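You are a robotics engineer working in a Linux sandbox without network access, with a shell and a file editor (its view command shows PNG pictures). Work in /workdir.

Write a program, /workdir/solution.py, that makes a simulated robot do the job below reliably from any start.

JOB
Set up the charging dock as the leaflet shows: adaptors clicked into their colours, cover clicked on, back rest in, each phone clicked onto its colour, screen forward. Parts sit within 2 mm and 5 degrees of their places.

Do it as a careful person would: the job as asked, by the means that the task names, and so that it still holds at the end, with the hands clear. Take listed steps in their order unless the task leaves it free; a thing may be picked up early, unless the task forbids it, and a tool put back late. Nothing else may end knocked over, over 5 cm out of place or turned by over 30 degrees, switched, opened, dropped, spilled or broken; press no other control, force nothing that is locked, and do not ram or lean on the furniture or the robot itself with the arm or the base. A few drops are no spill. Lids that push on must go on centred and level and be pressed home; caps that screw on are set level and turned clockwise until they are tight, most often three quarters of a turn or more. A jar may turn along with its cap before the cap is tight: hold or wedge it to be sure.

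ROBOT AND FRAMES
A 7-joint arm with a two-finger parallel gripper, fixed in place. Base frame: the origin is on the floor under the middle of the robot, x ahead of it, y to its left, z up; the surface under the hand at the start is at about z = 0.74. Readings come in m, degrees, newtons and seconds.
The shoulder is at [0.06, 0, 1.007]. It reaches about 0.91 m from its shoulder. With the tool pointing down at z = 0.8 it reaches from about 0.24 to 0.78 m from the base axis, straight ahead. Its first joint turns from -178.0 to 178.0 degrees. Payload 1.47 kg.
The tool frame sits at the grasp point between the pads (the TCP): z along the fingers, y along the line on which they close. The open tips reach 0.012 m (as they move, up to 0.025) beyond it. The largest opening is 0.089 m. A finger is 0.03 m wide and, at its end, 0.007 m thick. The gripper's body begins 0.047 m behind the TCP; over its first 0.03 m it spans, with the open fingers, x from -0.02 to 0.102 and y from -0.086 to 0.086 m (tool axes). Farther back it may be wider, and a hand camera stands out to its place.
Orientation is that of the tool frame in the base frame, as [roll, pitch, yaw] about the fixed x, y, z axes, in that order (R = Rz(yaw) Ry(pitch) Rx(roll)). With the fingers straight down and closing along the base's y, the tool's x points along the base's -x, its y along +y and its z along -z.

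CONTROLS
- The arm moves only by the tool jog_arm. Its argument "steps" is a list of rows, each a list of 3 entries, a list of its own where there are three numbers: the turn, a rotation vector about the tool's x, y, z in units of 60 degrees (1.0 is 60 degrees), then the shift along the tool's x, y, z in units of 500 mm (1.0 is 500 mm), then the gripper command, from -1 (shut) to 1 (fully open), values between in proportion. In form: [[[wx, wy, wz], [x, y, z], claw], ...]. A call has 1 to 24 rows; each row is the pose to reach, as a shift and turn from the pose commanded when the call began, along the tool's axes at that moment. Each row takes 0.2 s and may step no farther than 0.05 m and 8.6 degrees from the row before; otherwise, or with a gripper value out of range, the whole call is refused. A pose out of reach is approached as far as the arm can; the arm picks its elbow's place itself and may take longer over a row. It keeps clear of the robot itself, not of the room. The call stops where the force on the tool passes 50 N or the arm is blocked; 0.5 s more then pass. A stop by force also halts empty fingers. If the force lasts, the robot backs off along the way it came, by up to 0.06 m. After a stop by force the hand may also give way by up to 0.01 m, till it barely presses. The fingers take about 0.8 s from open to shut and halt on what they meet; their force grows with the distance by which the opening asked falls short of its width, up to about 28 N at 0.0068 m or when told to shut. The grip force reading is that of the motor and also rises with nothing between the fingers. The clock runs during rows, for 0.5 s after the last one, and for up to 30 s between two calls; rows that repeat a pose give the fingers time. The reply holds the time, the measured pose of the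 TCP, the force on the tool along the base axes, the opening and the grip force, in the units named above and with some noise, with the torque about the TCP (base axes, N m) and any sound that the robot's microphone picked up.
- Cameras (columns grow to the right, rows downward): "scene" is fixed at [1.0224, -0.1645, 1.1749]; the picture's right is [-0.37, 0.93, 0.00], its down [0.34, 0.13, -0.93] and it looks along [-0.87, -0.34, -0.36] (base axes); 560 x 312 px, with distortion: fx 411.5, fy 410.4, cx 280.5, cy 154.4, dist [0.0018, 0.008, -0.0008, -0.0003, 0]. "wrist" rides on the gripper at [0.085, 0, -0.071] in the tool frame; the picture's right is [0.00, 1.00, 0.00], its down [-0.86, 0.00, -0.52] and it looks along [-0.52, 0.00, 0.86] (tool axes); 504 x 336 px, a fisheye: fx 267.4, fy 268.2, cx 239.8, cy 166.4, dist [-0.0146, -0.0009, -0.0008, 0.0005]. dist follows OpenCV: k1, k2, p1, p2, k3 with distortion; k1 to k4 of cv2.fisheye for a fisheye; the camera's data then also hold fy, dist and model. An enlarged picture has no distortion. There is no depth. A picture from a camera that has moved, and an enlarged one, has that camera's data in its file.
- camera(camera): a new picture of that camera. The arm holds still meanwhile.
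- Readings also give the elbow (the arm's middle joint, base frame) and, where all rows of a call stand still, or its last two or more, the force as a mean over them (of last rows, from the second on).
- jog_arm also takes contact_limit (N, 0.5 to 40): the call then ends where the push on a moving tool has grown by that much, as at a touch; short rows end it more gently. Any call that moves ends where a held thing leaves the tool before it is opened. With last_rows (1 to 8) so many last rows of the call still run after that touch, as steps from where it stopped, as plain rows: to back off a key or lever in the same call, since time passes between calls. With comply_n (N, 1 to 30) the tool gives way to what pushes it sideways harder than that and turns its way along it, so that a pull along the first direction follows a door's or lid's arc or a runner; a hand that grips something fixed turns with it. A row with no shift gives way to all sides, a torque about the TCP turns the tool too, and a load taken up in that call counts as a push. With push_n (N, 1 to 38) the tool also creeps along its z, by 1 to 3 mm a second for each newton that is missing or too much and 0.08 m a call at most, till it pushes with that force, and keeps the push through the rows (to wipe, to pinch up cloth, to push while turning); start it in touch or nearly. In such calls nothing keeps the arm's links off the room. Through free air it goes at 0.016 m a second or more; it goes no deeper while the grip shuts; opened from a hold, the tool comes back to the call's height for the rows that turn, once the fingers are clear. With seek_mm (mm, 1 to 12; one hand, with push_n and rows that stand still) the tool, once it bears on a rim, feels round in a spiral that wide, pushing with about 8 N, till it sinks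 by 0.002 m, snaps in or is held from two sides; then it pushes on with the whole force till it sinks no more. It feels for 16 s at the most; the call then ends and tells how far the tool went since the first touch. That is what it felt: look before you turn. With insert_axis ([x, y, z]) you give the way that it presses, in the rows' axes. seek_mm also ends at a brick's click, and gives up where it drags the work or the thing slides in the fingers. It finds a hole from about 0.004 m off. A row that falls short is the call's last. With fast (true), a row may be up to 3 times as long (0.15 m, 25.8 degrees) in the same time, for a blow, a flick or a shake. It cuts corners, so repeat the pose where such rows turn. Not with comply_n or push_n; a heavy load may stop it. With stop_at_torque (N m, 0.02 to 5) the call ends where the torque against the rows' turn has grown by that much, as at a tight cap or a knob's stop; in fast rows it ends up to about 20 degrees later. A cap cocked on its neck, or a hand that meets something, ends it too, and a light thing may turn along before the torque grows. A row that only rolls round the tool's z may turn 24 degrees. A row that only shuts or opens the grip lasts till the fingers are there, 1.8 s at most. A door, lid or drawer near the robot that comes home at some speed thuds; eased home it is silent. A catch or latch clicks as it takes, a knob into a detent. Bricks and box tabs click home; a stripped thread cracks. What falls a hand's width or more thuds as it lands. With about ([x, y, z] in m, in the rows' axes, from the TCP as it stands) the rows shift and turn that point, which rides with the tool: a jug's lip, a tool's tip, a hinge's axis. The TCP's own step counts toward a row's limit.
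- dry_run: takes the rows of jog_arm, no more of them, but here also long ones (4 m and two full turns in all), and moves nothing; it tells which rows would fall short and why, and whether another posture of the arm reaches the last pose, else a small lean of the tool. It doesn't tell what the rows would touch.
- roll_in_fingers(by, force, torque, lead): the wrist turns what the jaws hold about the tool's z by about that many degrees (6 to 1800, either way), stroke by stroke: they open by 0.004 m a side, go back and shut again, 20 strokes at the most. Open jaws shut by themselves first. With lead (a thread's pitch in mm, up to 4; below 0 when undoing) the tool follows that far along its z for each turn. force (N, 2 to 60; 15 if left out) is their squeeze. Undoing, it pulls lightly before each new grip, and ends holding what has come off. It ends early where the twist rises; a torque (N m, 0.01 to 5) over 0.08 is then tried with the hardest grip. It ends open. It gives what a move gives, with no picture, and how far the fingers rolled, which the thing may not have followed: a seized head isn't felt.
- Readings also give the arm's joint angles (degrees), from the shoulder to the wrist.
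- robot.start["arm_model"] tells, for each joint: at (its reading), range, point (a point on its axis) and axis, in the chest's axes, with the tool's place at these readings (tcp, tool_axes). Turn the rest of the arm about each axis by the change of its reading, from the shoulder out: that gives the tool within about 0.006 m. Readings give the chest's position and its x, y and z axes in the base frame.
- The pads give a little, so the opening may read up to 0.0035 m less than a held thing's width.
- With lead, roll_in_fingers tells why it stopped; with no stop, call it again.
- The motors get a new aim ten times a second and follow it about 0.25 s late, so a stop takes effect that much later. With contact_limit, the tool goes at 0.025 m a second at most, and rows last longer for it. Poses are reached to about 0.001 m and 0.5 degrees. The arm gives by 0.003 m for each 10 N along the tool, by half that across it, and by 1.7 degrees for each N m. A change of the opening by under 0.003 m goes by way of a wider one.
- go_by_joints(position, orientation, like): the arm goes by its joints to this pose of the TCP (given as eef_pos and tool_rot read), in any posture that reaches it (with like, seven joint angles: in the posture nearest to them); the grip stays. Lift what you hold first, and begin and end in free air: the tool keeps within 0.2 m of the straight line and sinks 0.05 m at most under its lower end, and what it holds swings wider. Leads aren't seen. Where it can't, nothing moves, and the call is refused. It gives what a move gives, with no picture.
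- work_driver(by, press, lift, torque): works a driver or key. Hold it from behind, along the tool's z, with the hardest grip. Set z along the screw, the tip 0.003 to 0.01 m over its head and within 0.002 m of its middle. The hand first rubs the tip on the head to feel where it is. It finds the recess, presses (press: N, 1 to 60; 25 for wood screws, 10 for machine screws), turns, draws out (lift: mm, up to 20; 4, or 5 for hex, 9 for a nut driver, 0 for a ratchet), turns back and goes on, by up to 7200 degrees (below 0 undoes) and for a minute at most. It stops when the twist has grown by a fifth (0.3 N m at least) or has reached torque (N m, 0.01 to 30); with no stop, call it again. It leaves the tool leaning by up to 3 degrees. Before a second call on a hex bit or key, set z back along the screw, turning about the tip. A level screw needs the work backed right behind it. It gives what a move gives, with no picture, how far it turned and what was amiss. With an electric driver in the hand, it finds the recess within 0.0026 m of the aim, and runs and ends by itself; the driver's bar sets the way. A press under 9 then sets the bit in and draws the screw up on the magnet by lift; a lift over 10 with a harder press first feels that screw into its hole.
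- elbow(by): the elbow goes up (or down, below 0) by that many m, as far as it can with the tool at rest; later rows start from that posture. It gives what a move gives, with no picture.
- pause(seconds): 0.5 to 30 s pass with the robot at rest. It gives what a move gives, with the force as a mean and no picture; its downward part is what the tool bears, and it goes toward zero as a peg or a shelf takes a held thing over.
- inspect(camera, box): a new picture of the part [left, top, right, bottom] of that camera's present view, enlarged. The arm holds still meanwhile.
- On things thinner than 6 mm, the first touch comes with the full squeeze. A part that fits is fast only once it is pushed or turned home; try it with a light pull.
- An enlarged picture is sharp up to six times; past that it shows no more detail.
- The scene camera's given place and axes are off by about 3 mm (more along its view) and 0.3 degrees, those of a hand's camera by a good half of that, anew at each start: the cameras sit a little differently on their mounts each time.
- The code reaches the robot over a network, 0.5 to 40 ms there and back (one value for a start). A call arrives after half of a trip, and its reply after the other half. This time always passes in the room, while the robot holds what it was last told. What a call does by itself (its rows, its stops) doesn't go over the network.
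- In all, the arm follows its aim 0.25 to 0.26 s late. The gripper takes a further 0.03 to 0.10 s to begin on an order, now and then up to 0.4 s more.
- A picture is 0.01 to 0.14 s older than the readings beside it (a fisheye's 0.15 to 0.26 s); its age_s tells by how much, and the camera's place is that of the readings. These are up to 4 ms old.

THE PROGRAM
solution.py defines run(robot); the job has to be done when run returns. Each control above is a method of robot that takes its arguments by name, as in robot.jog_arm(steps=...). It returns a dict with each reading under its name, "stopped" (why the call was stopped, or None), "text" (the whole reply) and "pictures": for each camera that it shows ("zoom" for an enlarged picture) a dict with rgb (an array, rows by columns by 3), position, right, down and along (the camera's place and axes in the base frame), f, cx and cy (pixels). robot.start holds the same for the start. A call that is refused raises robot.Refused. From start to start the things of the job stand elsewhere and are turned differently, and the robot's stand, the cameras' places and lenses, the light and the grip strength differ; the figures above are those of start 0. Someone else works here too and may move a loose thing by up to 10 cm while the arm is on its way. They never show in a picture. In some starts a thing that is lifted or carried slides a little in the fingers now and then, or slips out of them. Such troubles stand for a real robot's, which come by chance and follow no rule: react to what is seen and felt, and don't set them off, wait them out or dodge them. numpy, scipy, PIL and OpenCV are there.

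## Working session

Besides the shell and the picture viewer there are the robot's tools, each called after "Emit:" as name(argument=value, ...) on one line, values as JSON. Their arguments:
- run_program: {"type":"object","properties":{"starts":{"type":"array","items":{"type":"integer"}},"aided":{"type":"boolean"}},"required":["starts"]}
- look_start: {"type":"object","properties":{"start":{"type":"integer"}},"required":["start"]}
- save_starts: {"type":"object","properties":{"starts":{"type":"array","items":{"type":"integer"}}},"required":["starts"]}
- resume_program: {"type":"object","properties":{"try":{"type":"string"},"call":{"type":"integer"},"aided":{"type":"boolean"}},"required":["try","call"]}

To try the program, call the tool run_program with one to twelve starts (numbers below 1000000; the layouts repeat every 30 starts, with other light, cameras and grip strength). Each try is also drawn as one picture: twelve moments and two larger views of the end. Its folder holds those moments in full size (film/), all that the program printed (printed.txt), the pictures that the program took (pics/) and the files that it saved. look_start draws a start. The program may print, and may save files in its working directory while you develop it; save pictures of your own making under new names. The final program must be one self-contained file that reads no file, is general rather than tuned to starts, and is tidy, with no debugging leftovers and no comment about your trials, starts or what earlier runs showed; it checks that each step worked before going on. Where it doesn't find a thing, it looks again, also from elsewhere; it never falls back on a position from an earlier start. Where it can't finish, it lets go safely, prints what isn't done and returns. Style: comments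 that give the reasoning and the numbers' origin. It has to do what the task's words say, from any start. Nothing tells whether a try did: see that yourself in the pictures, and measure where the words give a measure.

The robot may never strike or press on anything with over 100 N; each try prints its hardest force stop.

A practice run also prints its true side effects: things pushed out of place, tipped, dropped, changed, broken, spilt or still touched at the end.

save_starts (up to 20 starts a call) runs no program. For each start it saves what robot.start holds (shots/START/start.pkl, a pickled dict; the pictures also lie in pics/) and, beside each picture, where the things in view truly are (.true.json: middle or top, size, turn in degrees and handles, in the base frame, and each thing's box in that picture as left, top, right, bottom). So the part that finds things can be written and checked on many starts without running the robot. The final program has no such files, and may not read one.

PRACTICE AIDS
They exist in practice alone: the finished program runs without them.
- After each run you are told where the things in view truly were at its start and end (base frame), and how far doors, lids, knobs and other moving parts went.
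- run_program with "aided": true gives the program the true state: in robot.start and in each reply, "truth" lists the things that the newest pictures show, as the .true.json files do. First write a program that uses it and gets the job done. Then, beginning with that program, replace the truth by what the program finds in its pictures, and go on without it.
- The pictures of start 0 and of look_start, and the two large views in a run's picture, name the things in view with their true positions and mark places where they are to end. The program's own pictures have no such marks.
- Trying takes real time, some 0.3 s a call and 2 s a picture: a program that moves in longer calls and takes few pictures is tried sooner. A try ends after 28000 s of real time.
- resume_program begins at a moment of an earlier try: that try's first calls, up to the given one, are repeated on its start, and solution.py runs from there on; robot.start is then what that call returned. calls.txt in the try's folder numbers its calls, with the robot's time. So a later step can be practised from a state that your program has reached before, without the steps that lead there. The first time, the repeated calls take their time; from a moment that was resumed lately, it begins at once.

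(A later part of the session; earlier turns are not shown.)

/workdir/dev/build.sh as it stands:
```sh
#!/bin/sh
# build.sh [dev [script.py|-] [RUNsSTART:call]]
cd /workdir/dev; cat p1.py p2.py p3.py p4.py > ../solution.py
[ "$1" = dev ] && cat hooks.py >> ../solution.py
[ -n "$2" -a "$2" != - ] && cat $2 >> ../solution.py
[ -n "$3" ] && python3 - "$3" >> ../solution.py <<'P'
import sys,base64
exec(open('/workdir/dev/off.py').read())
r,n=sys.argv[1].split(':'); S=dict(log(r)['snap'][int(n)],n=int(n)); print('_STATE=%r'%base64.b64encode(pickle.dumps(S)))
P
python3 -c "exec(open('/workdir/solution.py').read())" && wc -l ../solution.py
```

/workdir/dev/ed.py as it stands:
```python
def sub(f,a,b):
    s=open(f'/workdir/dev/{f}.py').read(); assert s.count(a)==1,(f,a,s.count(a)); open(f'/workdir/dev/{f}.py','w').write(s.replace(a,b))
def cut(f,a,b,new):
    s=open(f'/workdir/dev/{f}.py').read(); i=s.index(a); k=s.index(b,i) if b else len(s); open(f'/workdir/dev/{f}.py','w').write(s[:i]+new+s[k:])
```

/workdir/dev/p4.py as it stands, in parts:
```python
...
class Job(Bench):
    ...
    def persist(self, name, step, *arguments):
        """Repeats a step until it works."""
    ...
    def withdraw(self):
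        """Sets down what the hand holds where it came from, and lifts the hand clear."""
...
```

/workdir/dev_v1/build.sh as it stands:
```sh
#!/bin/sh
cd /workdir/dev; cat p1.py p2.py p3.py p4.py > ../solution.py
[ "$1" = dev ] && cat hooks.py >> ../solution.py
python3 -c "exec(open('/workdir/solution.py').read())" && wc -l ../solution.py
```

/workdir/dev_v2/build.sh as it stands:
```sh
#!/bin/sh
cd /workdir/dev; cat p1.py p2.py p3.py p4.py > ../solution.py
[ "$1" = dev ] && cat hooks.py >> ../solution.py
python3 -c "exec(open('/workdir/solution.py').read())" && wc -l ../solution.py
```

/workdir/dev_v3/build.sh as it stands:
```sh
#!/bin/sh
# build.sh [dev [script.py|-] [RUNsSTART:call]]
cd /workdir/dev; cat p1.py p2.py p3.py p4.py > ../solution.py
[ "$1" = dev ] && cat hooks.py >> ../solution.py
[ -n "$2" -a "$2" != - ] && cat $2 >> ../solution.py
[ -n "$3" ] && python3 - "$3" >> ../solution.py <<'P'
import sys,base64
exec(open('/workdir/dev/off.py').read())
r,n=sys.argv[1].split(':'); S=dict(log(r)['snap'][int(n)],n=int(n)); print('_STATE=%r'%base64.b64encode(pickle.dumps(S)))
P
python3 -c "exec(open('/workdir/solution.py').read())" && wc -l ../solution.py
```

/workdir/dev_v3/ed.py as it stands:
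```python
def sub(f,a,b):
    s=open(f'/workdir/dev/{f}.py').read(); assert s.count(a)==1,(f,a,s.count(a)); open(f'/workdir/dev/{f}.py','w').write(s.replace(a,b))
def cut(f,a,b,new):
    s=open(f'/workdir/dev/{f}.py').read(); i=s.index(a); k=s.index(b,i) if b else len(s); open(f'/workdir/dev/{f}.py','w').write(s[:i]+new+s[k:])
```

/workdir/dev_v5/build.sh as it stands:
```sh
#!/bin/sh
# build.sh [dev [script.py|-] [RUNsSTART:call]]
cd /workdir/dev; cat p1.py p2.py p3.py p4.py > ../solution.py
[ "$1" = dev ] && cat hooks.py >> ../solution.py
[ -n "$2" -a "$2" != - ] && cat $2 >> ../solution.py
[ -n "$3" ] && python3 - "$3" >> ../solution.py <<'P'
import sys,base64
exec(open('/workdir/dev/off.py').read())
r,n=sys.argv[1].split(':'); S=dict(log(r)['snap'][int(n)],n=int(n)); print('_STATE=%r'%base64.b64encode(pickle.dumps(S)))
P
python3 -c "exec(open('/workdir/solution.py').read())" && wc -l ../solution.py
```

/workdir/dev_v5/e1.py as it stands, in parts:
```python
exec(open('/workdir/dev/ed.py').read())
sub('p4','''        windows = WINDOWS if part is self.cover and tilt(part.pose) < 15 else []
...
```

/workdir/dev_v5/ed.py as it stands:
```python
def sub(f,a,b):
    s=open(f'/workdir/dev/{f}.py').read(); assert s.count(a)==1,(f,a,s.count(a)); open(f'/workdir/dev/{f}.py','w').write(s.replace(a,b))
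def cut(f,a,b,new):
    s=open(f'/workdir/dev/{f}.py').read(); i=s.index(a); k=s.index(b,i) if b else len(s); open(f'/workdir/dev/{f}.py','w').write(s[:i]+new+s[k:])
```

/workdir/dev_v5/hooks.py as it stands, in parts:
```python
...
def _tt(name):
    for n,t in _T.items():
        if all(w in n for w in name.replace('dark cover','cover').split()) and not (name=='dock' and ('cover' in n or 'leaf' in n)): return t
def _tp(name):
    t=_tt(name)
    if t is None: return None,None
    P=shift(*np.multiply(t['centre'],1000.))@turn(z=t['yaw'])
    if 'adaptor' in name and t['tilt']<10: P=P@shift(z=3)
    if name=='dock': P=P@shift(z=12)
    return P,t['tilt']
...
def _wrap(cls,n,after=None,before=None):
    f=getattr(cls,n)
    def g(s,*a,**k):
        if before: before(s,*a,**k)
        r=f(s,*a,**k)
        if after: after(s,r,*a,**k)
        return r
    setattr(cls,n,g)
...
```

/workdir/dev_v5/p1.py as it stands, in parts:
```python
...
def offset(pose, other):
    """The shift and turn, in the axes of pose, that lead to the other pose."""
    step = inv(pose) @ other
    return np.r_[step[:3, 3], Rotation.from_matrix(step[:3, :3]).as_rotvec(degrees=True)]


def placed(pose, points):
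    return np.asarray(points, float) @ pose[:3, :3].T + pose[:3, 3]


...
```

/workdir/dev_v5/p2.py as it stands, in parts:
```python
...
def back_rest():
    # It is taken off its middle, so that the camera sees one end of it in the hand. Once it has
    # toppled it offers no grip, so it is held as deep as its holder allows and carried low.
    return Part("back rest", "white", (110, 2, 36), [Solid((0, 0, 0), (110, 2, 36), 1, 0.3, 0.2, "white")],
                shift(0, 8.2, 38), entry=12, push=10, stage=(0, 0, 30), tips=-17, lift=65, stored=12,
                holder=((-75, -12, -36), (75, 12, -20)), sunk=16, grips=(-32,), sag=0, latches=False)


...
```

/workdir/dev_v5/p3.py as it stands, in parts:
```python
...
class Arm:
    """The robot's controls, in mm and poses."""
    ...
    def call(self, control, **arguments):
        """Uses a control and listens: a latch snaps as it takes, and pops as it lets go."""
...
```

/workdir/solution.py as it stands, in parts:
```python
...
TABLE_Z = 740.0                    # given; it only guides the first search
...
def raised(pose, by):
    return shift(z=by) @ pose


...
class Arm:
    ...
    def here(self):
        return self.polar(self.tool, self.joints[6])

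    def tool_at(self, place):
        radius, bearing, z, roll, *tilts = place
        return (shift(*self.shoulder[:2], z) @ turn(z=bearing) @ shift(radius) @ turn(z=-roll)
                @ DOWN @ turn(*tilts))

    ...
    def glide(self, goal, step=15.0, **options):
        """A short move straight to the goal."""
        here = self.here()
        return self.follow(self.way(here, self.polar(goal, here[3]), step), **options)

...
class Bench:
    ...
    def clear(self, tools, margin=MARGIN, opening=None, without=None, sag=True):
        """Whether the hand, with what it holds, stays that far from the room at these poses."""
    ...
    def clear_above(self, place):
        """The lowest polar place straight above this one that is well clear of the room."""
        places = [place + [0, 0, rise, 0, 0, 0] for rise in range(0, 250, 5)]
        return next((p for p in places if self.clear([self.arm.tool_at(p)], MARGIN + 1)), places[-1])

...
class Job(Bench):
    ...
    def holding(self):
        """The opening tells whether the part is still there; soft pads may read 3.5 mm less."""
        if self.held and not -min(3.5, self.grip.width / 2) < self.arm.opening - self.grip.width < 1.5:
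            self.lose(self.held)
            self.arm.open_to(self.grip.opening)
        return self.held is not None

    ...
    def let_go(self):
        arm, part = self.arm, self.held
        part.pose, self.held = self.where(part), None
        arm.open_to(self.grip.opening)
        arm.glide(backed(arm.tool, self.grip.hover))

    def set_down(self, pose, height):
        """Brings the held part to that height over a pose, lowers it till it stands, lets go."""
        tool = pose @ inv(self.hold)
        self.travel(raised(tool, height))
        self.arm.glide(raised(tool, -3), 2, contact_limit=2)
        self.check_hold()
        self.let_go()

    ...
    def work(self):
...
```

View /workdir/runs/062_start58/film.png

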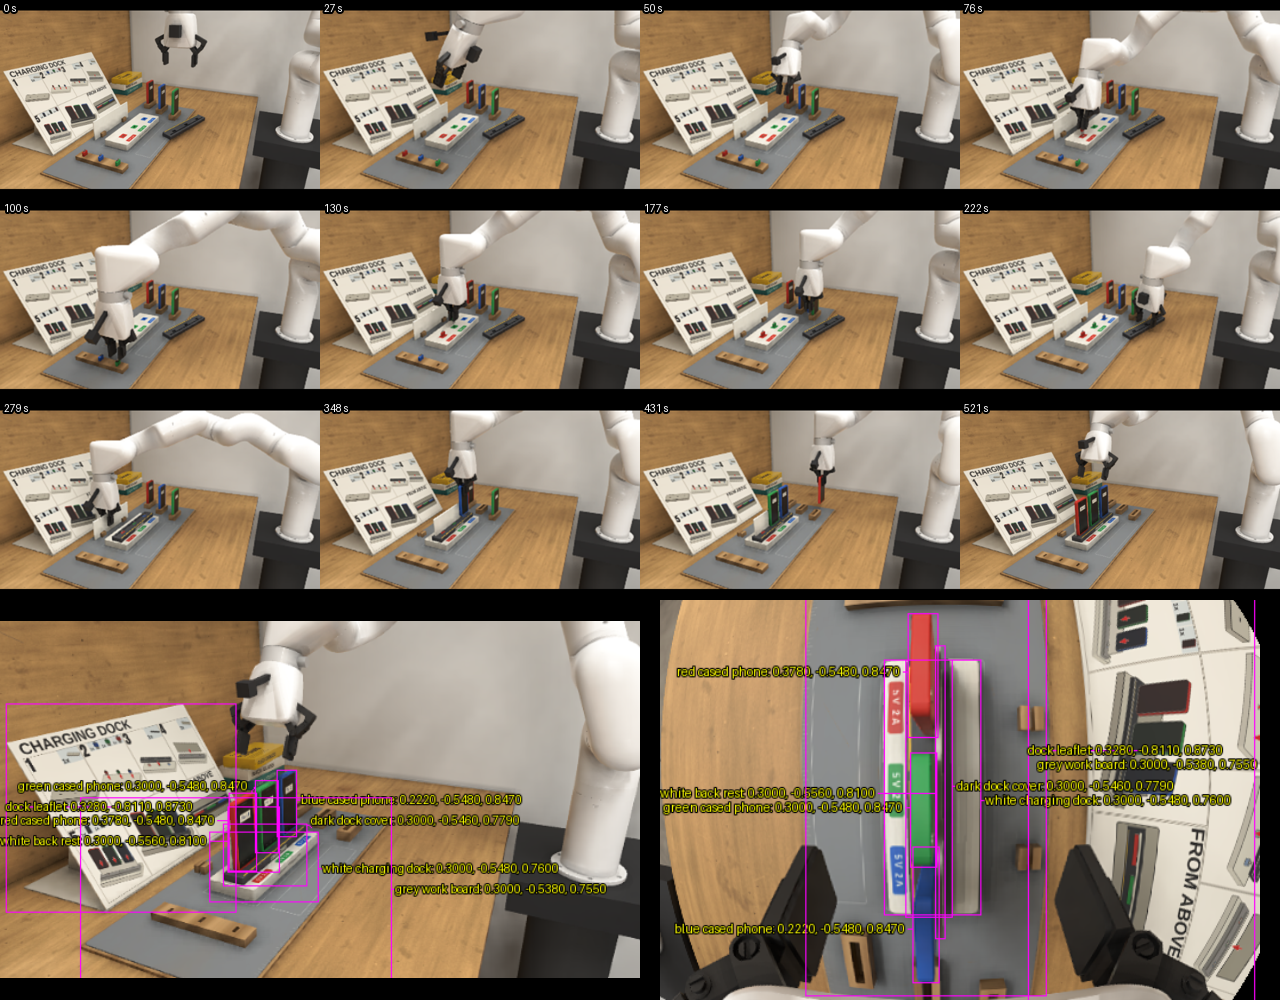

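```bash
cd /workdir; cat > dev/script_lean2.py <<'E'
def _SCRIPT(j):
    jog=Arm.jog
    def traced(s,tools,**o):
        jog(s,tools,**o)
        s.call('camera',camera='scene')
        seat=j.dock@j.back_rest.seat
        e=placed(inv(seat),placed(s.tool,(-15,0,25)))
        t=_tt('back rest')
        print(f'  [{_N[0]}] edge',e.round(1).tolist(),'F',(j.dock[:3,:3].T@s.force).round(1).tolist(),'w',round(s.opening,1),'rest',offset(seat,_tp('back rest')[0]).round(1).tolist(),t['tilt'])
    Arm.jog=traced
    j.persist('rest', j.set_rest_upright); j.persist('phones', j.mend, 'phone'); j.withdraw()
E
sh dev/build.sh dev script_lean2.py 061s58:365
```

```text
1723 ../solution.py
```

Emit:
resume_program(try="061_start58", call=365, aided=true)

```text
start 58: the program ran to its end; ended at 501 s after 47 calls; force stops 0; side effects: none; picture: runs/063_start58/film.png
truly, at the start (base frame, m): white back rest middle [0.3, -0.646, 0.784], turned -180.0 degrees; red adaptor middle [0.515, -0.598, 0.766], turned -180.0 degrees; green adaptor middle [0.515, -0.478, 0.766], turned 180.0 degrees; blue adaptor middle [0.515, -0.538, 0.766], turned -180.0 degrees; dark dock cover middle [0.178, -0.388, 0.753], turned -16.0 degrees; red cased phone middle [0.031, -0.616, 0.812], turned -180.0 degrees; green cased phone middle [0.105, -0.46, 0.812], turned -180.0 degrees; blue cased phone middle [0.068, -0.538, 0.812], turned -180.0 degrees; white charging dock middle [0.3, -0.548, 0.76], turned -180.0 degrees; grey work board middle [0.3, -0.538, 0.755], turned -180.0 degrees
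truly, at the end (base frame, m): white back rest middle [0.3, -0.556, 0.81], turned -180.0 degrees; dark dock cover middle [0.3, -0.546, 0.779], turned -180.0 degrees; red cased phone middle [0.378, -0.548, 0.847], turned 180.0 degrees; green cased phone middle [0.3, -0.548, 0.847], turned 180.0 degrees; blue cased phone middle [0.222, -0.548, 0.847], turned 180.0 degrees; white charging dock middle [0.3, -0.548, 0.76], turned -180.0 degrees; grey work board middle [0.3, -0.538, 0.755], turned -180.0 degrees; dock leaflet middle [0.328, -0.811, 0.873], turned -179.0 degrees
lean 3.2
rest, attempt 1: it leant back
lean 1.1
calls 412 real 43
```

```bash
cd /workdir; cat runs/063_start58/log.txt
```

```text
  [368] edge [25.6, 3.6, 124.9] F [-0.3, 1.0, 0.5] w 26.8 rest [0.1, 1.8, -0.7, 0.0, 0.0, 0.1] 2
  [370] edge [25.7, 3.8, 125.1] F [-0.2, -0.3, -0.1] w 88.7 rest [0.1, 1.8, -0.7, 0.0, 0.0, 0.1] 2
  [372] measure_dock dock share 1.00 d [0.5, -0.1, -0.0, 0.0, -0.0, 0.0] TRUE-ERR [0.3, -0.0, 0.7, 0.0, -0.0, -0.0] tilt 0
[373] lean 3.2 TRUE-ERR [0.3, -1.8, 0.7, 0.0, 0.0, -0.0] tilt 2
lean 3.2
  [375] edge [25.2, 3.8, 125.1] F [-0.1, 0.2, -0.1] w 0.0 rest [-0.3, 1.8, -0.7, 0.0, 0.0, 0.0] 2
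  [377] edge [39.1, 11.6, 116.5] F [0.7, -0.1, -1.0] w 0.0 rest [-0.3, 1.8, -0.7, 0.0, 0.0, 0.0] 2
  [379] edge [39.1, 13.6, 109.8] F [-0.6, -0.6, 0.2] w 0.0 rest [-0.3, 1.8, -0.7, 0.0, 0.0, 0.0] 2
  [381] edge [39.1, 14.3, 29.8] F [-0.4, 0.2, -0.3] w 0.0 rest [-0.3, 1.8, -0.7, 0.0, 0.0, 0.0] 2
  [383] edge [38.6, 9.4, 30.9] F [0.1, -0.1, -0.7] w 0.0 rest [-0.3, 1.8, -0.7, 0.0, 0.0, 0.0] 2
  [385] edge [38.6, 9.7, 30.2] F [-0.5, -0.3, 0.1] w 0.0 rest [-0.3, 1.8, -0.7, 0.0, 0.0, 0.0] 2
  [387] edge [39.5, 7.1, 29.8] F [-0.1, -0.3, 0.0] w 0.0 rest [-0.3, 1.8, -0.7, 0.0, 0.0, 0.0] 2
  [389] edge [39.6, 4.6, 30.4] F [0.9, -0.5, -0.3] w 0.0 rest [-0.3, 0.8, -0.7, 0.0, 0.0, 0.0] 2
  [391] edge [39.9, 2.3, 30.0] F [0.3, 0.0, -0.2] w 0.0 rest [-0.3, -0.2, -0.7, 0.0, 0.0, 0.0] 0
  [393] edge [38.7, 1.8, 30.4] F [-0.7, -0.5, -0.5] w 0.0 rest [-0.3, -0.2, -0.7, 0.0, 0.0, 0.0] 0
  [395] edge [38.2, 2.8, 30.8] F [-0.4, 0.1, -1.7] w 0.0 rest [-0.3, -0.2, -0.7, 0.0, 0.0, 0.0] 0
  [397] edge [39.2, 3.2, 30.6] F [0.3, -0.7, -0.3] w 0.0 rest [-0.3, -0.2, -0.7, 0.0, 0.0, 0.0] 0
    [397] creep True [0.2, 0.6, 0.3] [0.0, -0.0, 0.1]
  [399] edge [39.0, 13.6, 30.3] F [0.6, 0.3, 0.2] w 0.0 rest [-0.3, -0.2, -0.7, 0.0, 0.0, 0.0] 0
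rest, attempt 1: it leant back
  [401] edge [38.3, 13.6, 109.9] F [0.9, 0.3, 0.4] w 0.0 rest [-0.3, -0.2, -0.7, 0.0, 0.0, 0.0] 0
  [403] edge [38.8, 9.9, 117.0] F [-0.3, 0.7, 0.5] w 0.0 rest [-0.3, -0.2, -0.7, 0.0, 0.0, 0.0] 0
  [405] edge [25.0, 4.7, 125.5] F [0.4, 0.5, -0.9] w 0.0 rest [-0.3, -0.2, -0.7, 0.0, 0.0, 0.0] 0
  [407] edge [25.2, 4.9, 125.1] F [-0.1, 0.1, 0.0] w 88.5 rest [-0.3, -0.2, -0.7, 0.0, 0.0, 0.0] 0
  [409] measure_dock dock share 1.00 d [-0.5, -0.0, 0.0, 0.0, 0.0, 0.0] TRUE-ERR [-0.1, -0.1, 0.7, 0.0, 0.0, -0.0] tilt 0
[410] lean 1.1 TRUE-ERR [-0.1, 0.1, 0.7, 0.0, 0.0, -0.0] tilt 0
lean 1.1
  [412] edge [25.7, 4.9, 125.1] F [0.1, 0.0, 0.4] w 88.5 rest [0.1, -0.1, -0.7, 0.0, 0.0, 0.0] 0
calls 412 real 43
```

```bash
cd /workdir; cat > dev/script_lean2.py <<'E'
def _SCRIPT(j):
    def show(s,w):
        s.call('camera',camera='scene')
        seat=j.dock@j.back_rest.seat
        e=placed(inv(seat),placed(s.tool,(-15,0,25)))
        t=_tt('back rest')
        print(w,'edge',e.round(1).tolist(),'rest',offset(seat,_tp('back rest')[0]).round(1)[:3].tolist(),t['tilt'])
    _wrap(Arm,'creep',lambda s,*a:show(s,'creep'))
    def ag(s,r,goal,step=15,**o):
        if step==15: show(s,'glide')
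    _wrap(Arm,'glide',ag)
    _wrap(Job,'travel',lambda s,*a:show(s.arm,'travel'))
    j.persist('rest', j.set_rest_upright); j.persist('phones', j.mend, 'phone'); j.withdraw()
E
sh dev/build.sh dev script_lean2.py 061s58:365
```

```text
1725 ../solution.py
```

Emit:
resume_program(try="061_start58", call=365, aided=true)

```text
start 58: the program ran to its end; ended at 501 s after 34 calls; force stops 0; side effects: none; picture: runs/064_start58/film.png
truly, at the start (base frame, m): white back rest middle [0.3, -0.646, 0.784], turned -180.0 degrees; red adaptor middle [0.515, -0.598, 0.766], turned -180.0 degrees; green adaptor middle [0.515, -0.478, 0.766], turned 180.0 degrees; blue adaptor middle [0.515, -0.538, 0.766], turned -180.0 degrees; dark dock cover middle [0.178, -0.388, 0.753], turned -16.0 degrees; red cased phone middle [0.031, -0.616, 0.812], turned -180.0 degrees; green cased phone middle [0.105, -0.46, 0.812], turned -180.0 degrees; blue cased phone middle [0.068, -0.538, 0.812], turned -180.0 degrees; white charging dock middle [0.3, -0.548, 0.76], turned -180.0 degrees; grey work board middle [0.3, -0.538, 0.755], turned -180.0 degrees
truly, at the end (base frame, m): white back rest middle [0.3, -0.556, 0.81], turned -180.0 degrees; dark dock cover middle [0.3, -0.546, 0.779], turned -180.0 degrees; red cased phone middle [0.378, -0.548, 0.847], turned 180.0 degrees; green cased phone middle [0.3, -0.548, 0.847], turned 180.0 degrees; blue cased phone middle [0.222, -0.548, 0.847], turned 180.0 degrees; white charging dock middle [0.3, -0.548, 0.76], turned -180.0 degrees; grey work board middle [0.3, -0.538, 0.755], turned -180.0 degrees; dock leaflet middle [0.328, -0.811, 0.873], turned -179.0 degrees
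travel edge [25.6, 3.6, 124.9] rest [0.1, 1.8, -0.7] 2
lean 3.3
travel edge [39.5, 14.0, 29.3] rest [-0.3, 1.8, -0.7] 2
creep edge [39.3, 2.9, 29.9] rest [-0.3, -0.2, -0.7] 0
glide edge [39.2, 13.6, 30.6] rest [-0.3, -0.2, -0.7] 0
rest, attempt 1: it leant back
travel edge [26.0, 3.5, 124.9] rest [-0.3, -0.2, -0.7] 0
lean 0.8
glide edge [26.3, 3.5, 124.9] rest [-0.1, -0.2, -0.7] 0
calls 399 real 33
```

```bash
cd /workdir; sed -n 358,366p runs/054_start38/calls.txt; sh dev/build.sh dev script_lean2.py 054s38:362
```

```text
358 461.3 s jog_arm
359 462.5 s jog_arm
360 464.0 s jog_arm
361 465.6 s jog_arm
362 467.1 s jog_arm
363 468.2 s pause
364 468.2 s inspect
365 468.3 s inspect
366 469.4 s jog_arm
1725 ../solution.py
```

Emit:
resume_program(try="054_start38", call=362, aided=true)

```text
start 38: the program ran to its end; ended at 494 s after 31 calls; force stops 0; side effects: none; picture: runs/065_start38/film.png
truly, at the start (base frame, m): white back rest middle [0.2, -0.646, 0.784], turned 180.0 degrees; red adaptor middle [0.415, -0.598, 0.766], turned -180.0 degrees; green adaptor middle [0.415, -0.478, 0.766], turned 180.0 degrees; blue adaptor middle [0.415, -0.538, 0.766], turned -180.0 degrees; dark dock cover middle [0.002, -0.407, 0.755], turned -3.0 degrees; red cased phone middle [-0.069, -0.616, 0.812], turned -180.0 degrees; green cased phone middle [0.005, -0.46, 0.812], turned -180.0 degrees; blue cased phone middle [-0.032, -0.538, 0.812], turned -180.0 degrees; white charging dock middle [0.2, -0.548, 0.76], turned 180.0 degrees; grey work board middle [0.2, -0.538, 0.755], turned 180.0 degrees
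truly, at the end (base frame, m): white back rest middle [0.201, -0.556, 0.81], turned -180.0 degrees; dark dock cover middle [0.2, -0.546, 0.779], turned -180.0 degrees; red cased phone middle [0.278, -0.548, 0.847], turned -180.0 degrees; green cased phone middle [0.2, -0.548, 0.847], turned -180.0 degrees; blue cased phone middle [0.122, -0.548, 0.847], turned 180.0 degrees; white charging dock middle [0.2, -0.548, 0.76], turned -180.0 degrees; grey work board middle [0.2, -0.538, 0.755], turned -180.0 degrees; dock leaflet middle [0.167, -0.803, 0.873], turned -178.0 degrees
travel edge [26.3, 4.9, 125.0] rest [-1.0, 1.7, -0.4] 3
lean 3.6
travel edge [-39.2, 13.9, 31.6] rest [-1.2, 1.6, -0.4] 3
creep edge [-38.8, 2.7, 31.0] rest [-1.2, -0.4, -0.4] 0
glide edge [-39.8, 15.2, 30.4] rest [-1.2, -0.4, -0.4] 0
rest, attempt 1: it leant back
travel edge [26.6, 5.0, 124.8] rest [-1.2, -0.4, -0.4] 0
lean 0.6
glide edge [26.7, 5.0, 124.9] rest [-1.2, -0.4, -0.4] 0
calls 393 real 580
```

```bash
cd /workdir; diff dev/p4.py dev_v5/p4.py; tail -22 dev/p4.py
```

```text
679d678
<         self.arm.open_to(FULL_OPENING)
689,691c688
<         # In shade its front edge may be taken for the rear one, so the rearmost points count.
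<         edge = placed(inv(seat), view.on_level(pixels, seat[2, 3] + rest.half[2]))
<         return np.quantile(edge[:, 1], 0.75) - rest.half[1]
---
>         return np.median(placed(inv(seat), view.on_level(pixels, seat[2, 3] + rest.half[2]))[:, 1]) - rest.half[1]
698c695
<         if self.lean_of_rest() < 2.1:
---
>         if self.lean_of_rest() < 2.3:
708c705
<         arm.creep(shift(*0.6 * back) @ tool, 8 * back, edge)
---
>         arm.creep(shift(*1.3 * back) @ tool, 8 * back, edge)

    def withdraw(self):
        """Sets down what the hand holds where it came from, and lifts the hand clear."""
        if self.holding() and self.held.fitted:
            self.let_go()
        elif self.held:
            self.set_down(self.held.pose, self.held.lift)
        if self.dock is not None:
            self.arm.glide(self.arm.tool_at(self.clear_above(self.arm.here())))


def run(robot):
    job = Job(Arm(robot))
    try:
        job.work()
    except Setback as setback:
        print(f"Gave up. {setback}")
        print("Not fitted:", ", ".join(part.name for part in job.parts if not part.fitted) or "nothing")
    try:
        job.withdraw()
    except Setback as setback:
        print(f"The hand could not withdraw: {setback}")
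```

```bash
cd /workdir; python3 - <<'E'
exec(open('dev/ed.py').read())
cut('p4','    def withdraw(self):',None,'''    def withdraw(self):
        """Sets down what the hand holds, where it came from or else straight below, and lifts
        the hand clear."""
        arm = self.arm
        if self.holding() and not self.held.fitted:
            try:
                self.set_down(self.held.pose, self.held.lift)
            except Setback:
                arm.glide(raised(arm.tool, TABLE_Z - arm.tool[2, 3]), 3, contact_limit=2)
        if self.holding():
            self.let_go()
        if self.dock is not None:
            arm.glide(arm.tool_at(self.clear_above(arm.here())))


def run(robot):
    job = Job(Arm(robot))
    try:
        job.work()
    except Exception as trouble:   # whatever it was, the hand must still let go safely
        print(f"Gave up. {trouble}")
        print("Not fitted:", ", ".join(part.name for part in job.parts if not part.fitted) or "nothing")
    try:
        job.withdraw()
    except Setback as setback:
        print(f"The hand could not withdraw: {setback}")
''')
E
sh dev/build.sh; python3 -m pyflakes solution.py 2>&1 | head; grep -n "truth\|open(\|pickle\|start [0-9]" solution.py; awk 'length>120' solution.py | wc -l; cp solution.py dev/final_a.py; md5sum solution.py
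```

```text
1558 ../solution.py
python3.13: No module named pyflakes
0
fea7523b666111478a791d048a1e9f2d  solution.py
```

Emit:
run_program(starts=[101,102,103,104,105,106,107,108,109,110,116,115])

```text
start 101: the program ran to its end; ended at 623 s after 495 calls; force stops 0; side effects: none; picture: runs/066_start101/film.png
truly, at the start (base frame, m): white back rest middle [0.696, 0.3, 0.784], turned -90.0 degrees; red adaptor middle [0.648, 0.515, 0.766], turned -90.0 degrees; green adaptor middle [0.528, 0.515, 0.766], turned -90.0 degrees; blue adaptor middle [0.588, 0.515, 0.766], turned -90.0 degrees; dark dock cover middle [0.365, 0.375, 0.747], turned -105.0 degrees; red cased phone middle [0.666, 0.031, 0.812], turned -90.0 degrees; green cased phone middle [0.51, 0.105, 0.812], turned -90.0 degrees; blue cased phone middle [0.588, 0.068, 0.812], turned -90.0 degrees; white charging dock middle [0.598, 0.3, 0.76], turned -90.0 degrees; grey work board middle [0.588, 0.3, 0.755], turned -90.0 degrees
truly, at the end (base frame, m): white back rest middle [0.606, 0.3, 0.81], turned -90.0 degrees; dark dock cover middle [0.596, 0.3, 0.779], turned -90.0 degrees; red cased phone middle [0.598, 0.378, 0.847], turned -90.0 degrees; green cased phone middle [0.598, 0.3, 0.847], turned -90.0 degrees; blue cased phone middle [0.598, 0.222, 0.847], turned -90.0 degrees; white charging dock middle [0.598, 0.3, 0.76], turned -90.0 degrees; grey work board middle [0.588, 0.3, 0.755], turned -90.0 degrees; dock leaflet middle [0.872, 0.199, 0.873], turned -91.0 degrees
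blue adaptor, attempt 1: the arm was stopped on its way
blue adaptor, attempt 2: it first had to be set right
dark cover, attempt 1: it is not where it was

start 102: the program ran to its end; ended at 550 s after 432 calls; force stops 0; side effects: none; picture: runs/066_start102/film.png
truly, at the start (base frame, m): white back rest middle [0.746, 0.2, 0.784], turned -90.0 degrees; red adaptor middle [0.698, 0.415, 0.766], turned -90.0 degrees; green adaptor middle [0.578, 0.415, 0.766], turned -90.0 degrees; blue adaptor middle [0.638, 0.415, 0.766], turned -90.0 degrees; dark dock cover middle [0.474, 0.24, 0.753], turned 145.0 degrees; red cased phone middle [0.716, -0.069, 0.812], turned -90.0 degrees; green cased phone middle [0.56, 0.005, 0.812], turned -90.0 degrees; blue cased phone middle [0.638, -0.032, 0.812], turned -90.0 degrees; white charging dock middle [0.648, 0.2, 0.76], turned -90.0 degrees; grey work board middle [0.638, 0.2, 0.755], turned -90.0 degrees
truly, at the end (base frame, m): white back rest middle [0.656, 0.2, 0.81], turned -90.0 degrees; dark dock cover middle [0.646, 0.2, 0.779], turned -90.0 degrees; red cased phone middle [0.648, 0.278, 0.847], turned -90.0 degrees; green cased phone middle [0.648, 0.2, 0.847], turned -90.0 degrees; blue cased phone middle [0.648, 0.122, 0.847], turned -90.0 degrees; white charging dock middle [0.648, 0.2, 0.76], turned -90.0 degrees; grey work board middle [0.638, 0.2, 0.755], turned -90.0 degrees; dock leaflet middle [0.896, 0.195, 0.873], turned -93.0 degrees
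white back rest, attempt 1: the dock was not where it had been
white back rest, attempt 1: it leant back
white back rest, attempt 2: it leant back

start 103: the program ran to its end; ended at 447 s after 372 calls; force stops 0; side effects: none; picture: runs/066_start103/film.png
truly, at the start (base frame, m): white back rest middle [0.3, -0.646, 0.784], turned 180.0 degrees; red adaptor middle [0.515, -0.598, 0.766], turned -180.0 degrees; green adaptor middle [0.515, -0.478, 0.766], turned 180.0 degrees; blue adaptor middle [0.515, -0.538, 0.766], turned -180.0 degrees; dark dock cover middle [0.316, -0.406, 0.755], turned 7.0 degrees; red cased phone middle [0.031, -0.616, 0.812], turned -180.0 degrees; green cased phone middle [0.105, -0.46, 0.812], turned -180.0 degrees; blue cased phone middle [0.068, -0.538, 0.812], turned -180.0 degrees
truly, at the end (base frame, m): white back rest middle [0.3, -0.557, 0.81], turned -180.0 degrees; dark dock cover middle [0.3, -0.546, 0.779], turned -180.0 degrees; red cased phone middle [0.378, -0.548, 0.847], turned -180.0 degrees; green cased phone middle [0.3, -0.548, 0.847], turned -180.0 degrees; blue cased phone middle [0.222, -0.548, 0.847], turned -180.0 degrees; white charging dock middle [0.3, -0.548, 0.76], turned -180.0 degrees; grey work board middle [0.3, -0.538, 0.755], turned -180.0 degrees; dock leaflet middle [0.355, -0.82, 0.873], turned -179.0 degrees

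start 104: the program ran to its end; ended at 446 s after 371 calls; force stops 0; side effects: none; picture: runs/066_start104/film.png
truly, at the start (base frame, m): white back rest middle [0.696, 0.2, 0.784], turned -90.0 degrees; red adaptor middle [0.648, 0.415, 0.766], turned -90.0 degrees; green adaptor middle [0.528, 0.415, 0.766], turned -90.0 degrees; blue adaptor middle [0.588, 0.415, 0.766], turned -90.0 degrees; dark dock cover middle [0.496, 0.2, 0.755], turned -90.0 degrees; red cased phone middle [0.666, -0.069, 0.812], turned -90.0 degrees; green cased phone middle [0.51, 0.005, 0.812], turned -90.0 degrees; blue cased phone middle [0.588, -0.032, 0.812], turned -90.0 degrees
truly, at the end (base frame, m): white back rest middle [0.606, 0.2, 0.81], turned -90.0 degrees; dark dock cover middle [0.596, 0.2, 0.779], turned -90.0 degrees; red cased phone middle [0.598, 0.278, 0.847], turned -90.0 degrees; green cased phone middle [0.598, 0.2, 0.847], turned -90.0 degrees; blue cased phone middle [0.598, 0.122, 0.847], turned -90.0 degrees; white charging dock middle [0.598, 0.2, 0.76], turned -90.0 degrees; grey work board middle [0.588, 0.2, 0.755], turned -90.0 degrees; dock leaflet middle [0.839, 0.198, 0.873], turned -90.0 degrees

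start 105: the program ran to its end; ended at 447 s after 364 calls; force stops 0; side effects: none; picture: runs/066_start105/film.png
truly, at the start (base frame, m): white back rest middle [0.3, -0.646, 0.784], turned 180.0 degrees; red adaptor middle [0.515, -0.598, 0.766], turned 180.0 degrees; green adaptor middle [0.515, -0.478, 0.766], turned 180.0 degrees; blue adaptor middle [0.515, -0.538, 0.766], turned 180.0 degrees; dark dock cover middle [0.311, -0.332, 0.751], turned -31.0 degrees; red cased phone middle [0.031, -0.616, 0.812], turned 180.0 degrees; green cased phone middle [0.105, -0.46, 0.812], turned 180.0 degrees; blue cased phone middle [0.068, -0.538, 0.812], turned 180.0 degrees; white charging dock middle [0.3, -0.548, 0.76], turned 180.0 degrees; grey work board middle [0.3, -0.538, 0.755], turned 180.0 degrees
truly, at the end (base frame, m): white back rest middle [0.301, -0.557, 0.81], turned 180.0 degrees; dark dock cover middle [0.3, -0.546, 0.779], turned 180.0 degrees; red cased phone middle [0.378, -0.548, 0.847], turned -180.0 degrees; green cased phone middle [0.3, -0.548, 0.847], turned -180.0 degrees; blue cased phone middle [0.222, -0.548, 0.847], turned 180.0 degrees; white charging dock middle [0.3, -0.548, 0.76], turned 180.0 degrees; grey work board middle [0.3, -0.538, 0.755], turned -180.0 degrees; dock leaflet middle [0.384, -0.814, 0.873], turned -179.0 degrees

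start 106: the program ran to its end; ended at 550 s after 453 calls; force stops 0; side effects: none; picture: runs/066_start106/film.png
truly, at the start (base frame, m): white back rest middle [0.25, -0.646, 0.784], turned 180.0 degrees; red adaptor middle [0.465, -0.598, 0.766], turned -180.0 degrees; green adaptor middle [0.465, -0.478, 0.766], turned 180.0 degrees; blue adaptor middle [0.465, -0.538, 0.766], turned -180.0 degrees; dark dock cover middle [0.221, -0.371, 0.753], turned 125.0 degrees; red cased phone middle [-0.019, -0.616, 0.812], turned -180.0 degrees; green cased phone middle [0.055, -0.46, 0.812], turned -180.0 degrees; blue cased phone middle [0.018, -0.538, 0.812], turned -180.0 degrees; white charging dock middle [0.25, -0.548, 0.76], turned 180.0 degrees; grey work board middle [0.25, -0.538, 0.755], turned 180.0 degrees
truly, at the end (base frame, m): white back rest middle [0.25, -0.556, 0.81], turned 180.0 degrees; dark dock cover middle [0.25, -0.546, 0.779], turned 180.0 degrees; red cased phone middle [0.328, -0.548, 0.847], turned 180.0 degrees; green cased phone middle [0.25, -0.548, 0.847], turned -180.0 degrees; blue cased phone middle [0.172, -0.548, 0.847], turned 180.0 degrees; white charging dock middle [0.25, -0.548, 0.76], turned 180.0 degrees; grey work board middle [0.25, -0.538, 0.755], turned -180.0 degrees; dock leaflet middle [0.288, -0.799, 0.873], turned 176.0 degrees
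red adaptor, attempt 1: it is not between the fingers
blue adaptor, attempt 1: the arm was stopped on its way

start 107: the program ran to its end; ended at 504 s after 391 calls; force stops 0; side effects: none; picture: runs/066_start107/film.png
truly, at the start (base frame, m): white back rest middle [0.746, 0.2, 0.784], turned -90.0 degrees; red adaptor middle [0.698, 0.415, 0.766], turned -90.0 degrees; green adaptor middle [0.578, 0.415, 0.766], turned -90.0 degrees; blue adaptor middle [0.638, 0.415, 0.766], turned -90.0 degrees; dark dock cover middle [0.419, 0.254, 0.747], turned 66.0 degrees; red cased phone middle [0.716, -0.069, 0.812], turned -90.0 degrees; green cased phone middle [0.56, 0.005, 0.812], turned -90.0 degrees; blue cased phone middle [0.638, -0.032, 0.812], turned -90.0 degrees
truly, at the end (base frame, m): white back rest middle [0.657, 0.2, 0.81], turned -90.0 degrees; dark dock cover middle [0.646, 0.2, 0.779], turned -90.0 degrees; red cased phone middle [0.648, 0.278, 0.847], turned -90.0 degrees; green cased phone middle [0.648, 0.2, 0.847], turned -90.0 degrees; blue cased phone middle [0.648, 0.122, 0.847], turned -90.0 degrees; white charging dock middle [0.648, 0.2, 0.76], turned -90.0 degrees; grey work board middle [0.638, 0.2, 0.755], turned -90.0 degrees; dock leaflet middle [0.899, 0.109, 0.873], turned -87.0 degrees
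dark cover, attempt 1: it is not where it was

start 108: the program ran to its end; ended at 450 s after 361 calls; force stops 0; side effects: none; picture: runs/066_start108/film.png
truly, at the start (base frame, m): white back rest middle [0.25, -0.646, 0.784], turned 180.0 degrees; red adaptor middle [0.465, -0.598, 0.766], turned -180.0 degrees; green adaptor middle [0.465, -0.478, 0.766], turned 180.0 degrees; blue adaptor middle [0.465, -0.538, 0.766], turned -180.0 degrees; dark dock cover middle [0.199, -0.315, 0.747], turned 23.0 degrees; red cased phone middle [-0.019, -0.616, 0.812], turned -180.0 degrees; green cased phone middle [0.055, -0.46, 0.812], turned -180.0 degrees; blue cased phone middle [0.018, -0.538, 0.812], turned -180.0 degrees
truly, at the end (base frame, m): white back rest middle [0.25, -0.556, 0.81], turned 180.0 degrees; dark dock cover middle [0.25, -0.546, 0.779], turned 180.0 degrees; red cased phone middle [0.328, -0.548, 0.847], turned 180.0 degrees; green cased phone middle [0.25, -0.548, 0.847], turned 180.0 degrees; blue cased phone middle [0.172, -0.548, 0.847], turned 180.0 degrees; white charging dock middle [0.25, -0.548, 0.76], turned 180.0 degrees; grey work board middle [0.25, -0.538, 0.755], turned -180.0 degrees; dock leaflet middle [0.262, -0.82, 0.873], turned 179.0 degrees

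start 109: the program ran to its end; ended at 464 s after 366 calls; force stops 0; side effects: none; picture: runs/066_start109/film.png
truly, at the start (base frame, m): white back rest middle [0.746, 0.2, 0.784], turned -90.0 degrees; red adaptor middle [0.698, 0.415, 0.766], turned -90.0 degrees; green adaptor middle [0.578, 0.415, 0.766], turned -90.0 degrees; blue adaptor middle [0.638, 0.415, 0.766], turned -90.0 degrees; dark dock cover middle [0.457, 0.308, 0.753], turned -160.0 degrees; red cased phone middle [0.716, -0.069, 0.812], turned -90.0 degrees; green cased phone middle [0.56, 0.005, 0.812], turned -90.0 degrees; blue cased phone middle [0.638, -0.032, 0.812], turned -90.0 degrees
truly, at the end (base frame, m): white back rest middle [0.657, 0.201, 0.81], turned -90.0 degrees; dark dock cover middle [0.646, 0.2, 0.779], turned -90.0 degrees; red cased phone middle [0.648, 0.278, 0.847], turned -90.0 degrees; green cased phone middle [0.648, 0.2, 0.847], turned -90.0 degrees; blue cased phone middle [0.648, 0.122, 0.847], turned -90.0 degrees; white charging dock middle [0.648, 0.2, 0.76], turned -90.0 degrees; grey work board middle [0.638, 0.2, 0.755], turned -90.0 degrees; dock leaflet middle [0.911, 0.278, 0.873], turned -86.0 degrees
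green phone, attempt 1: there is no free way

start 110: the program ran to its end; ended at 452 s after 382 calls; force stops 0; side effects: none; picture: runs/066_start110/film.png
truly, at the start (base frame, m): white back rest middle [0.696, 0.25, 0.784], turned -90.0 degrees; red adaptor middle [0.648, 0.465, 0.766], turned -90.0 degrees; green adaptor middle [0.528, 0.465, 0.766], turned -90.0 degrees; blue adaptor middle [0.588, 0.465, 0.766], turned -90.0 degrees; dark dock cover middle [0.431, 0.282, 0.753], turned -50.0 degrees; red cased phone middle [0.666, -0.019, 0.812], turned -90.0 degrees; green cased phone middle [0.51, 0.055, 0.812], turned -90.0 degrees; blue cased phone middle [0.588, 0.018, 0.812], turned -90.0 degrees; white charging dock middle [0.598, 0.25, 0.76], turned -90.0 degrees; grey work board middle [0.588, 0.25, 0.755], turned -90.0 degrees
truly, at the end (base frame, m): white back rest middle [0.606, 0.25, 0.81], turned -90.0 degrees; dark dock cover middle [0.596, 0.25, 0.779], turned -90.0 degrees; red cased phone middle [0.598, 0.328, 0.847], turned -90.0 degrees; green cased phone middle [0.598, 0.25, 0.847], turned -90.0 degrees; blue cased phone middle [0.598, 0.172, 0.847], turned -90.0 degrees; white charging dock middle [0.598, 0.25, 0.76], turned -90.0 degrees; grey work board middle [0.588, 0.25, 0.755], turned -90.0 degrees; dock leaflet middle [0.839, 0.223, 0.873], turned -89.0 degrees

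start 116: the program ran to its end; ended at 552 s after 446 calls; force stops 0; side effects: none; picture: runs/066_start116/film.png
truly, at the start (base frame, m): white back rest middle [0.696, 0.3, 0.784], turned -90.0 degrees; red adaptor middle [0.648, 0.515, 0.766], turned -90.0 degrees; green adaptor middle [0.528, 0.515, 0.766], turned -90.0 degrees; blue adaptor middle [0.588, 0.515, 0.766], turned -90.0 degrees; dark dock cover middle [0.393, 0.251, 0.747], turned 80.0 degrees; red cased phone middle [0.666, 0.031, 0.812], turned -90.0 degrees; green cased phone middle [0.51, 0.105, 0.812], turned -90.0 degrees; blue cased phone middle [0.588, 0.068, 0.812], turned -90.0 degrees; white charging dock middle [0.598, 0.3, 0.76], turned -90.0 degrees; grey work board middle [0.588, 0.3, 0.755], turned -90.0 degrees
truly, at the end (base frame, m): white back rest middle [0.607, 0.3, 0.81], turned -90.0 degrees; dark dock cover middle [0.596, 0.3, 0.779], turned -90.0 degrees; red cased phone middle [0.598, 0.378, 0.847], turned -90.0 degrees; green cased phone middle [0.598, 0.3, 0.847], turned -90.0 degrees; blue cased phone middle [0.598, 0.222, 0.847], turned -90.0 degrees; white charging dock middle [0.598, 0.3, 0.76], turned -90.0 degrees; grey work board middle [0.588, 0.3, 0.755], turned -90.0 degrees; dock leaflet middle [0.858, 0.361, 0.873], turned -92.0 degrees
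green adaptor, attempt 1: it is not between the fingers
dark cover, attempt 1: it is not where it was

start 115: the program ran to its end; ended at 453 s after 375 calls; force stops 0; side effects: none; picture: runs/066_start115/film.png
truly, at the start (base frame, m): white back rest middle [0.696, 0.2, 0.784], turned -90.0 degrees; red adaptor middle [0.648, 0.415, 0.766], turned -90.0 degrees; green adaptor middle [0.528, 0.415, 0.766], turned -90.0 degrees; blue adaptor middle [0.588, 0.415, 0.766], turned -90.0 degrees; dark dock cover middle [0.665, 0.48, 0.755], turned 172.0 degrees; red cased phone middle [0.666, -0.069, 0.812], turned -90.0 degrees; green cased phone middle [0.51, 0.005, 0.812], turned -90.0 degrees; blue cased phone middle [0.588, -0.032, 0.812], turned -90.0 degrees; white charging dock middle [0.598, 0.2, 0.76], turned -90.0 degrees; grey work board middle [0.588, 0.2, 0.755], turned -90.0 degrees
truly, at the end (base frame, m): white back rest middle [0.606, 0.201, 0.81], turned -90.0 degrees; dark dock cover middle [0.596, 0.2, 0.779], turned -90.0 degrees; red cased phone middle [0.598, 0.278, 0.847], turned -90.0 degrees; green cased phone middle [0.598, 0.2, 0.847], turned -90.0 degrees; blue cased phone middle [0.598, 0.122, 0.847], turned -90.0 degrees; white charging dock middle [0.598, 0.2, 0.76], turned -90.0 degrees; grey work board middle [0.588, 0.2, 0.755], turned -90.0 degrees; dock leaflet middle [0.845, 0.203, 0.873], turned -91.0 degrees
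```

View /workdir/runs/066_start102/film.png

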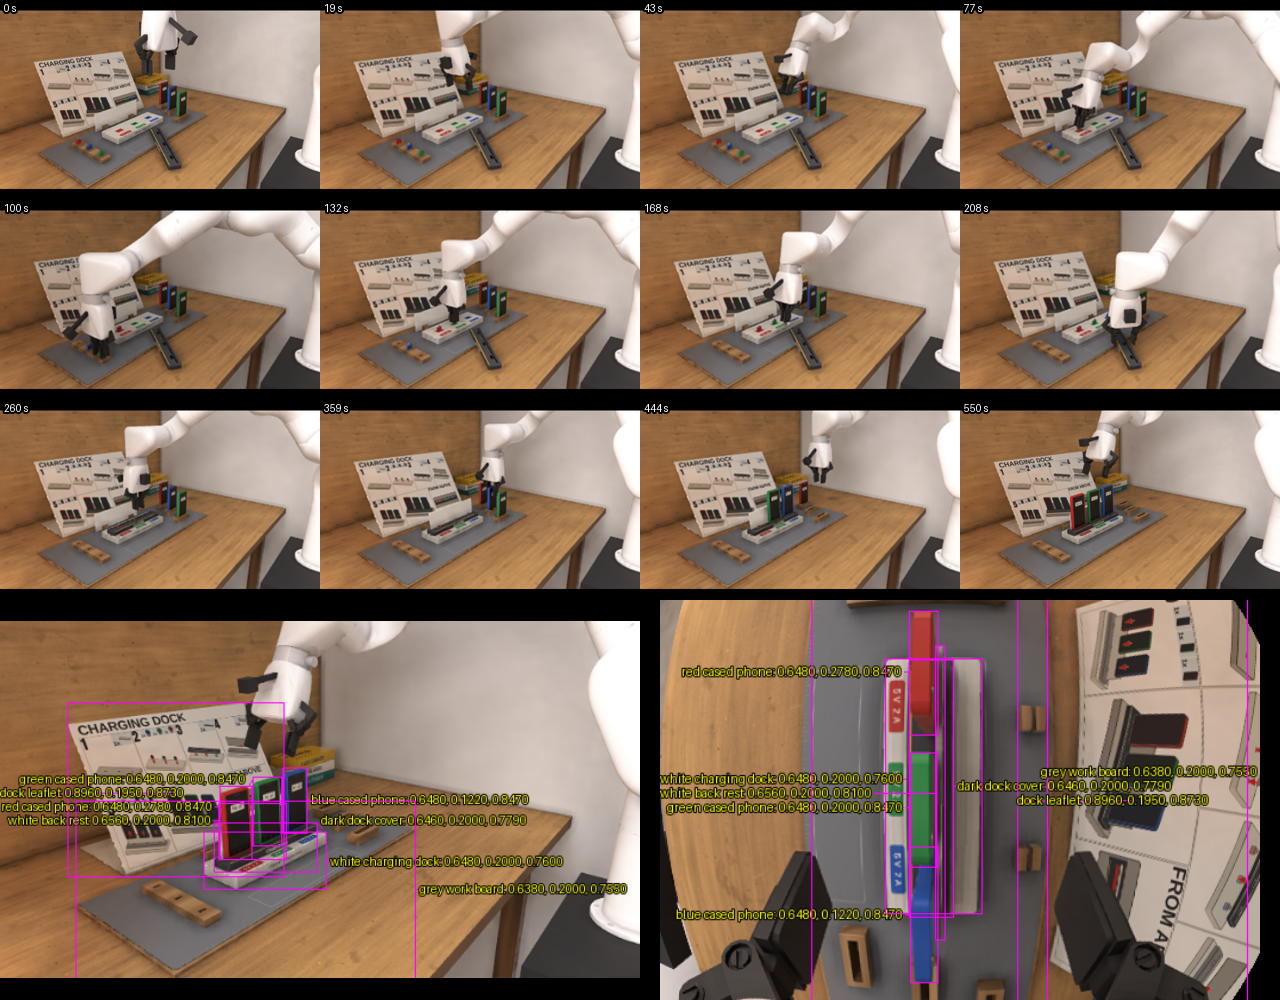

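```bash
cd /workdir; ls runs/066_start102 runs/066_start102/film; ls runs/066_start102/pics | grep png | tr '\n' ' '; python3 - <<'E'
from PIL import Image, ImageDraw
import glob
ds=sorted(glob.glob('/workdir/runs/066_*'))
W=Image.new('RGB',(4*480,3*330))
for k,d in enumerate(ds):
    f=sorted(glob.glob(d+'/film/*.png'))[-1]; im=Image.open(f).convert('RGB'); print(im.size,end=' ')
    im=im.resize((480,int(480*im.size[1]/im.size[0])),Image.LANCZOS); ImageDraw.Draw(im).text((4,4),d[-3:],fill=(255,0,255)); W.paste(im,(k%4*480,k//4*330))
W.save('/workdir/dev/ends066.png')
E
```

```text
runs/066_start102:
calls.txt
film
film.png
pics
printed.txt
solution.py

runs/066_start102/film:
00_0s.png
01_19s.png
02_43s.png
03_77s.png
04_100s.png
05_132s.png
06_168s.png
07_208s.png
08_260s.png
09_359s.png
10_444s.png
11_550s.png
000_scene.png 000_wrist.png 001_scene.png 006_wrist.png 007_zoom.png 010_zoom.png 016_zoom.png 021_zoom.png 026_wrist.png 027_zoom.png 028_zoom.png 029_zoom.png 030_zoom.png 031_zoom.png 032_zoom.png 033_zoom.png 038_wrist.png 039_zoom.png 040_zoom.png 046_wrist.png 052_zoom.png 071_zoom.png 076_zoom.png 077_zoom.png 103_zoom.png 119_zoom.png 127_zoom.png 128_zoom.png 156_zoom.png 167_zoom.png 176_zoom.png 177_zoom.png 202_zoom.png 216_zoom.png 225_zoom.png 226_zoom.png 254_zoom.png 265_zoom.png 268_zoom.png 269_zoom.png 276_wrist.png 279_wrist.png 280_zoom.png 283_zoom.png 296_zoom.png 297_zoom.png 319_zoom.png 333_zoom.png 339_zoom.png 340_zoom.png 360_zoom.png 371_zoom.png 379_zoom.png 380_zoom.png 401_zoom.png 411_zoom.png 420_zoom.png 421_zoom.png 439_zoom.png 440_zoom.png 459_zoom.png 460_zoom.png 476_zoom.png 477_zoom.png (640, 400) (640, 400) (640, 400) (640, 400) (640, 400) (640, 400) (640, 400) (640, 400) (640, 400) (640, 400) (640, 400) (640, 400) 
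```

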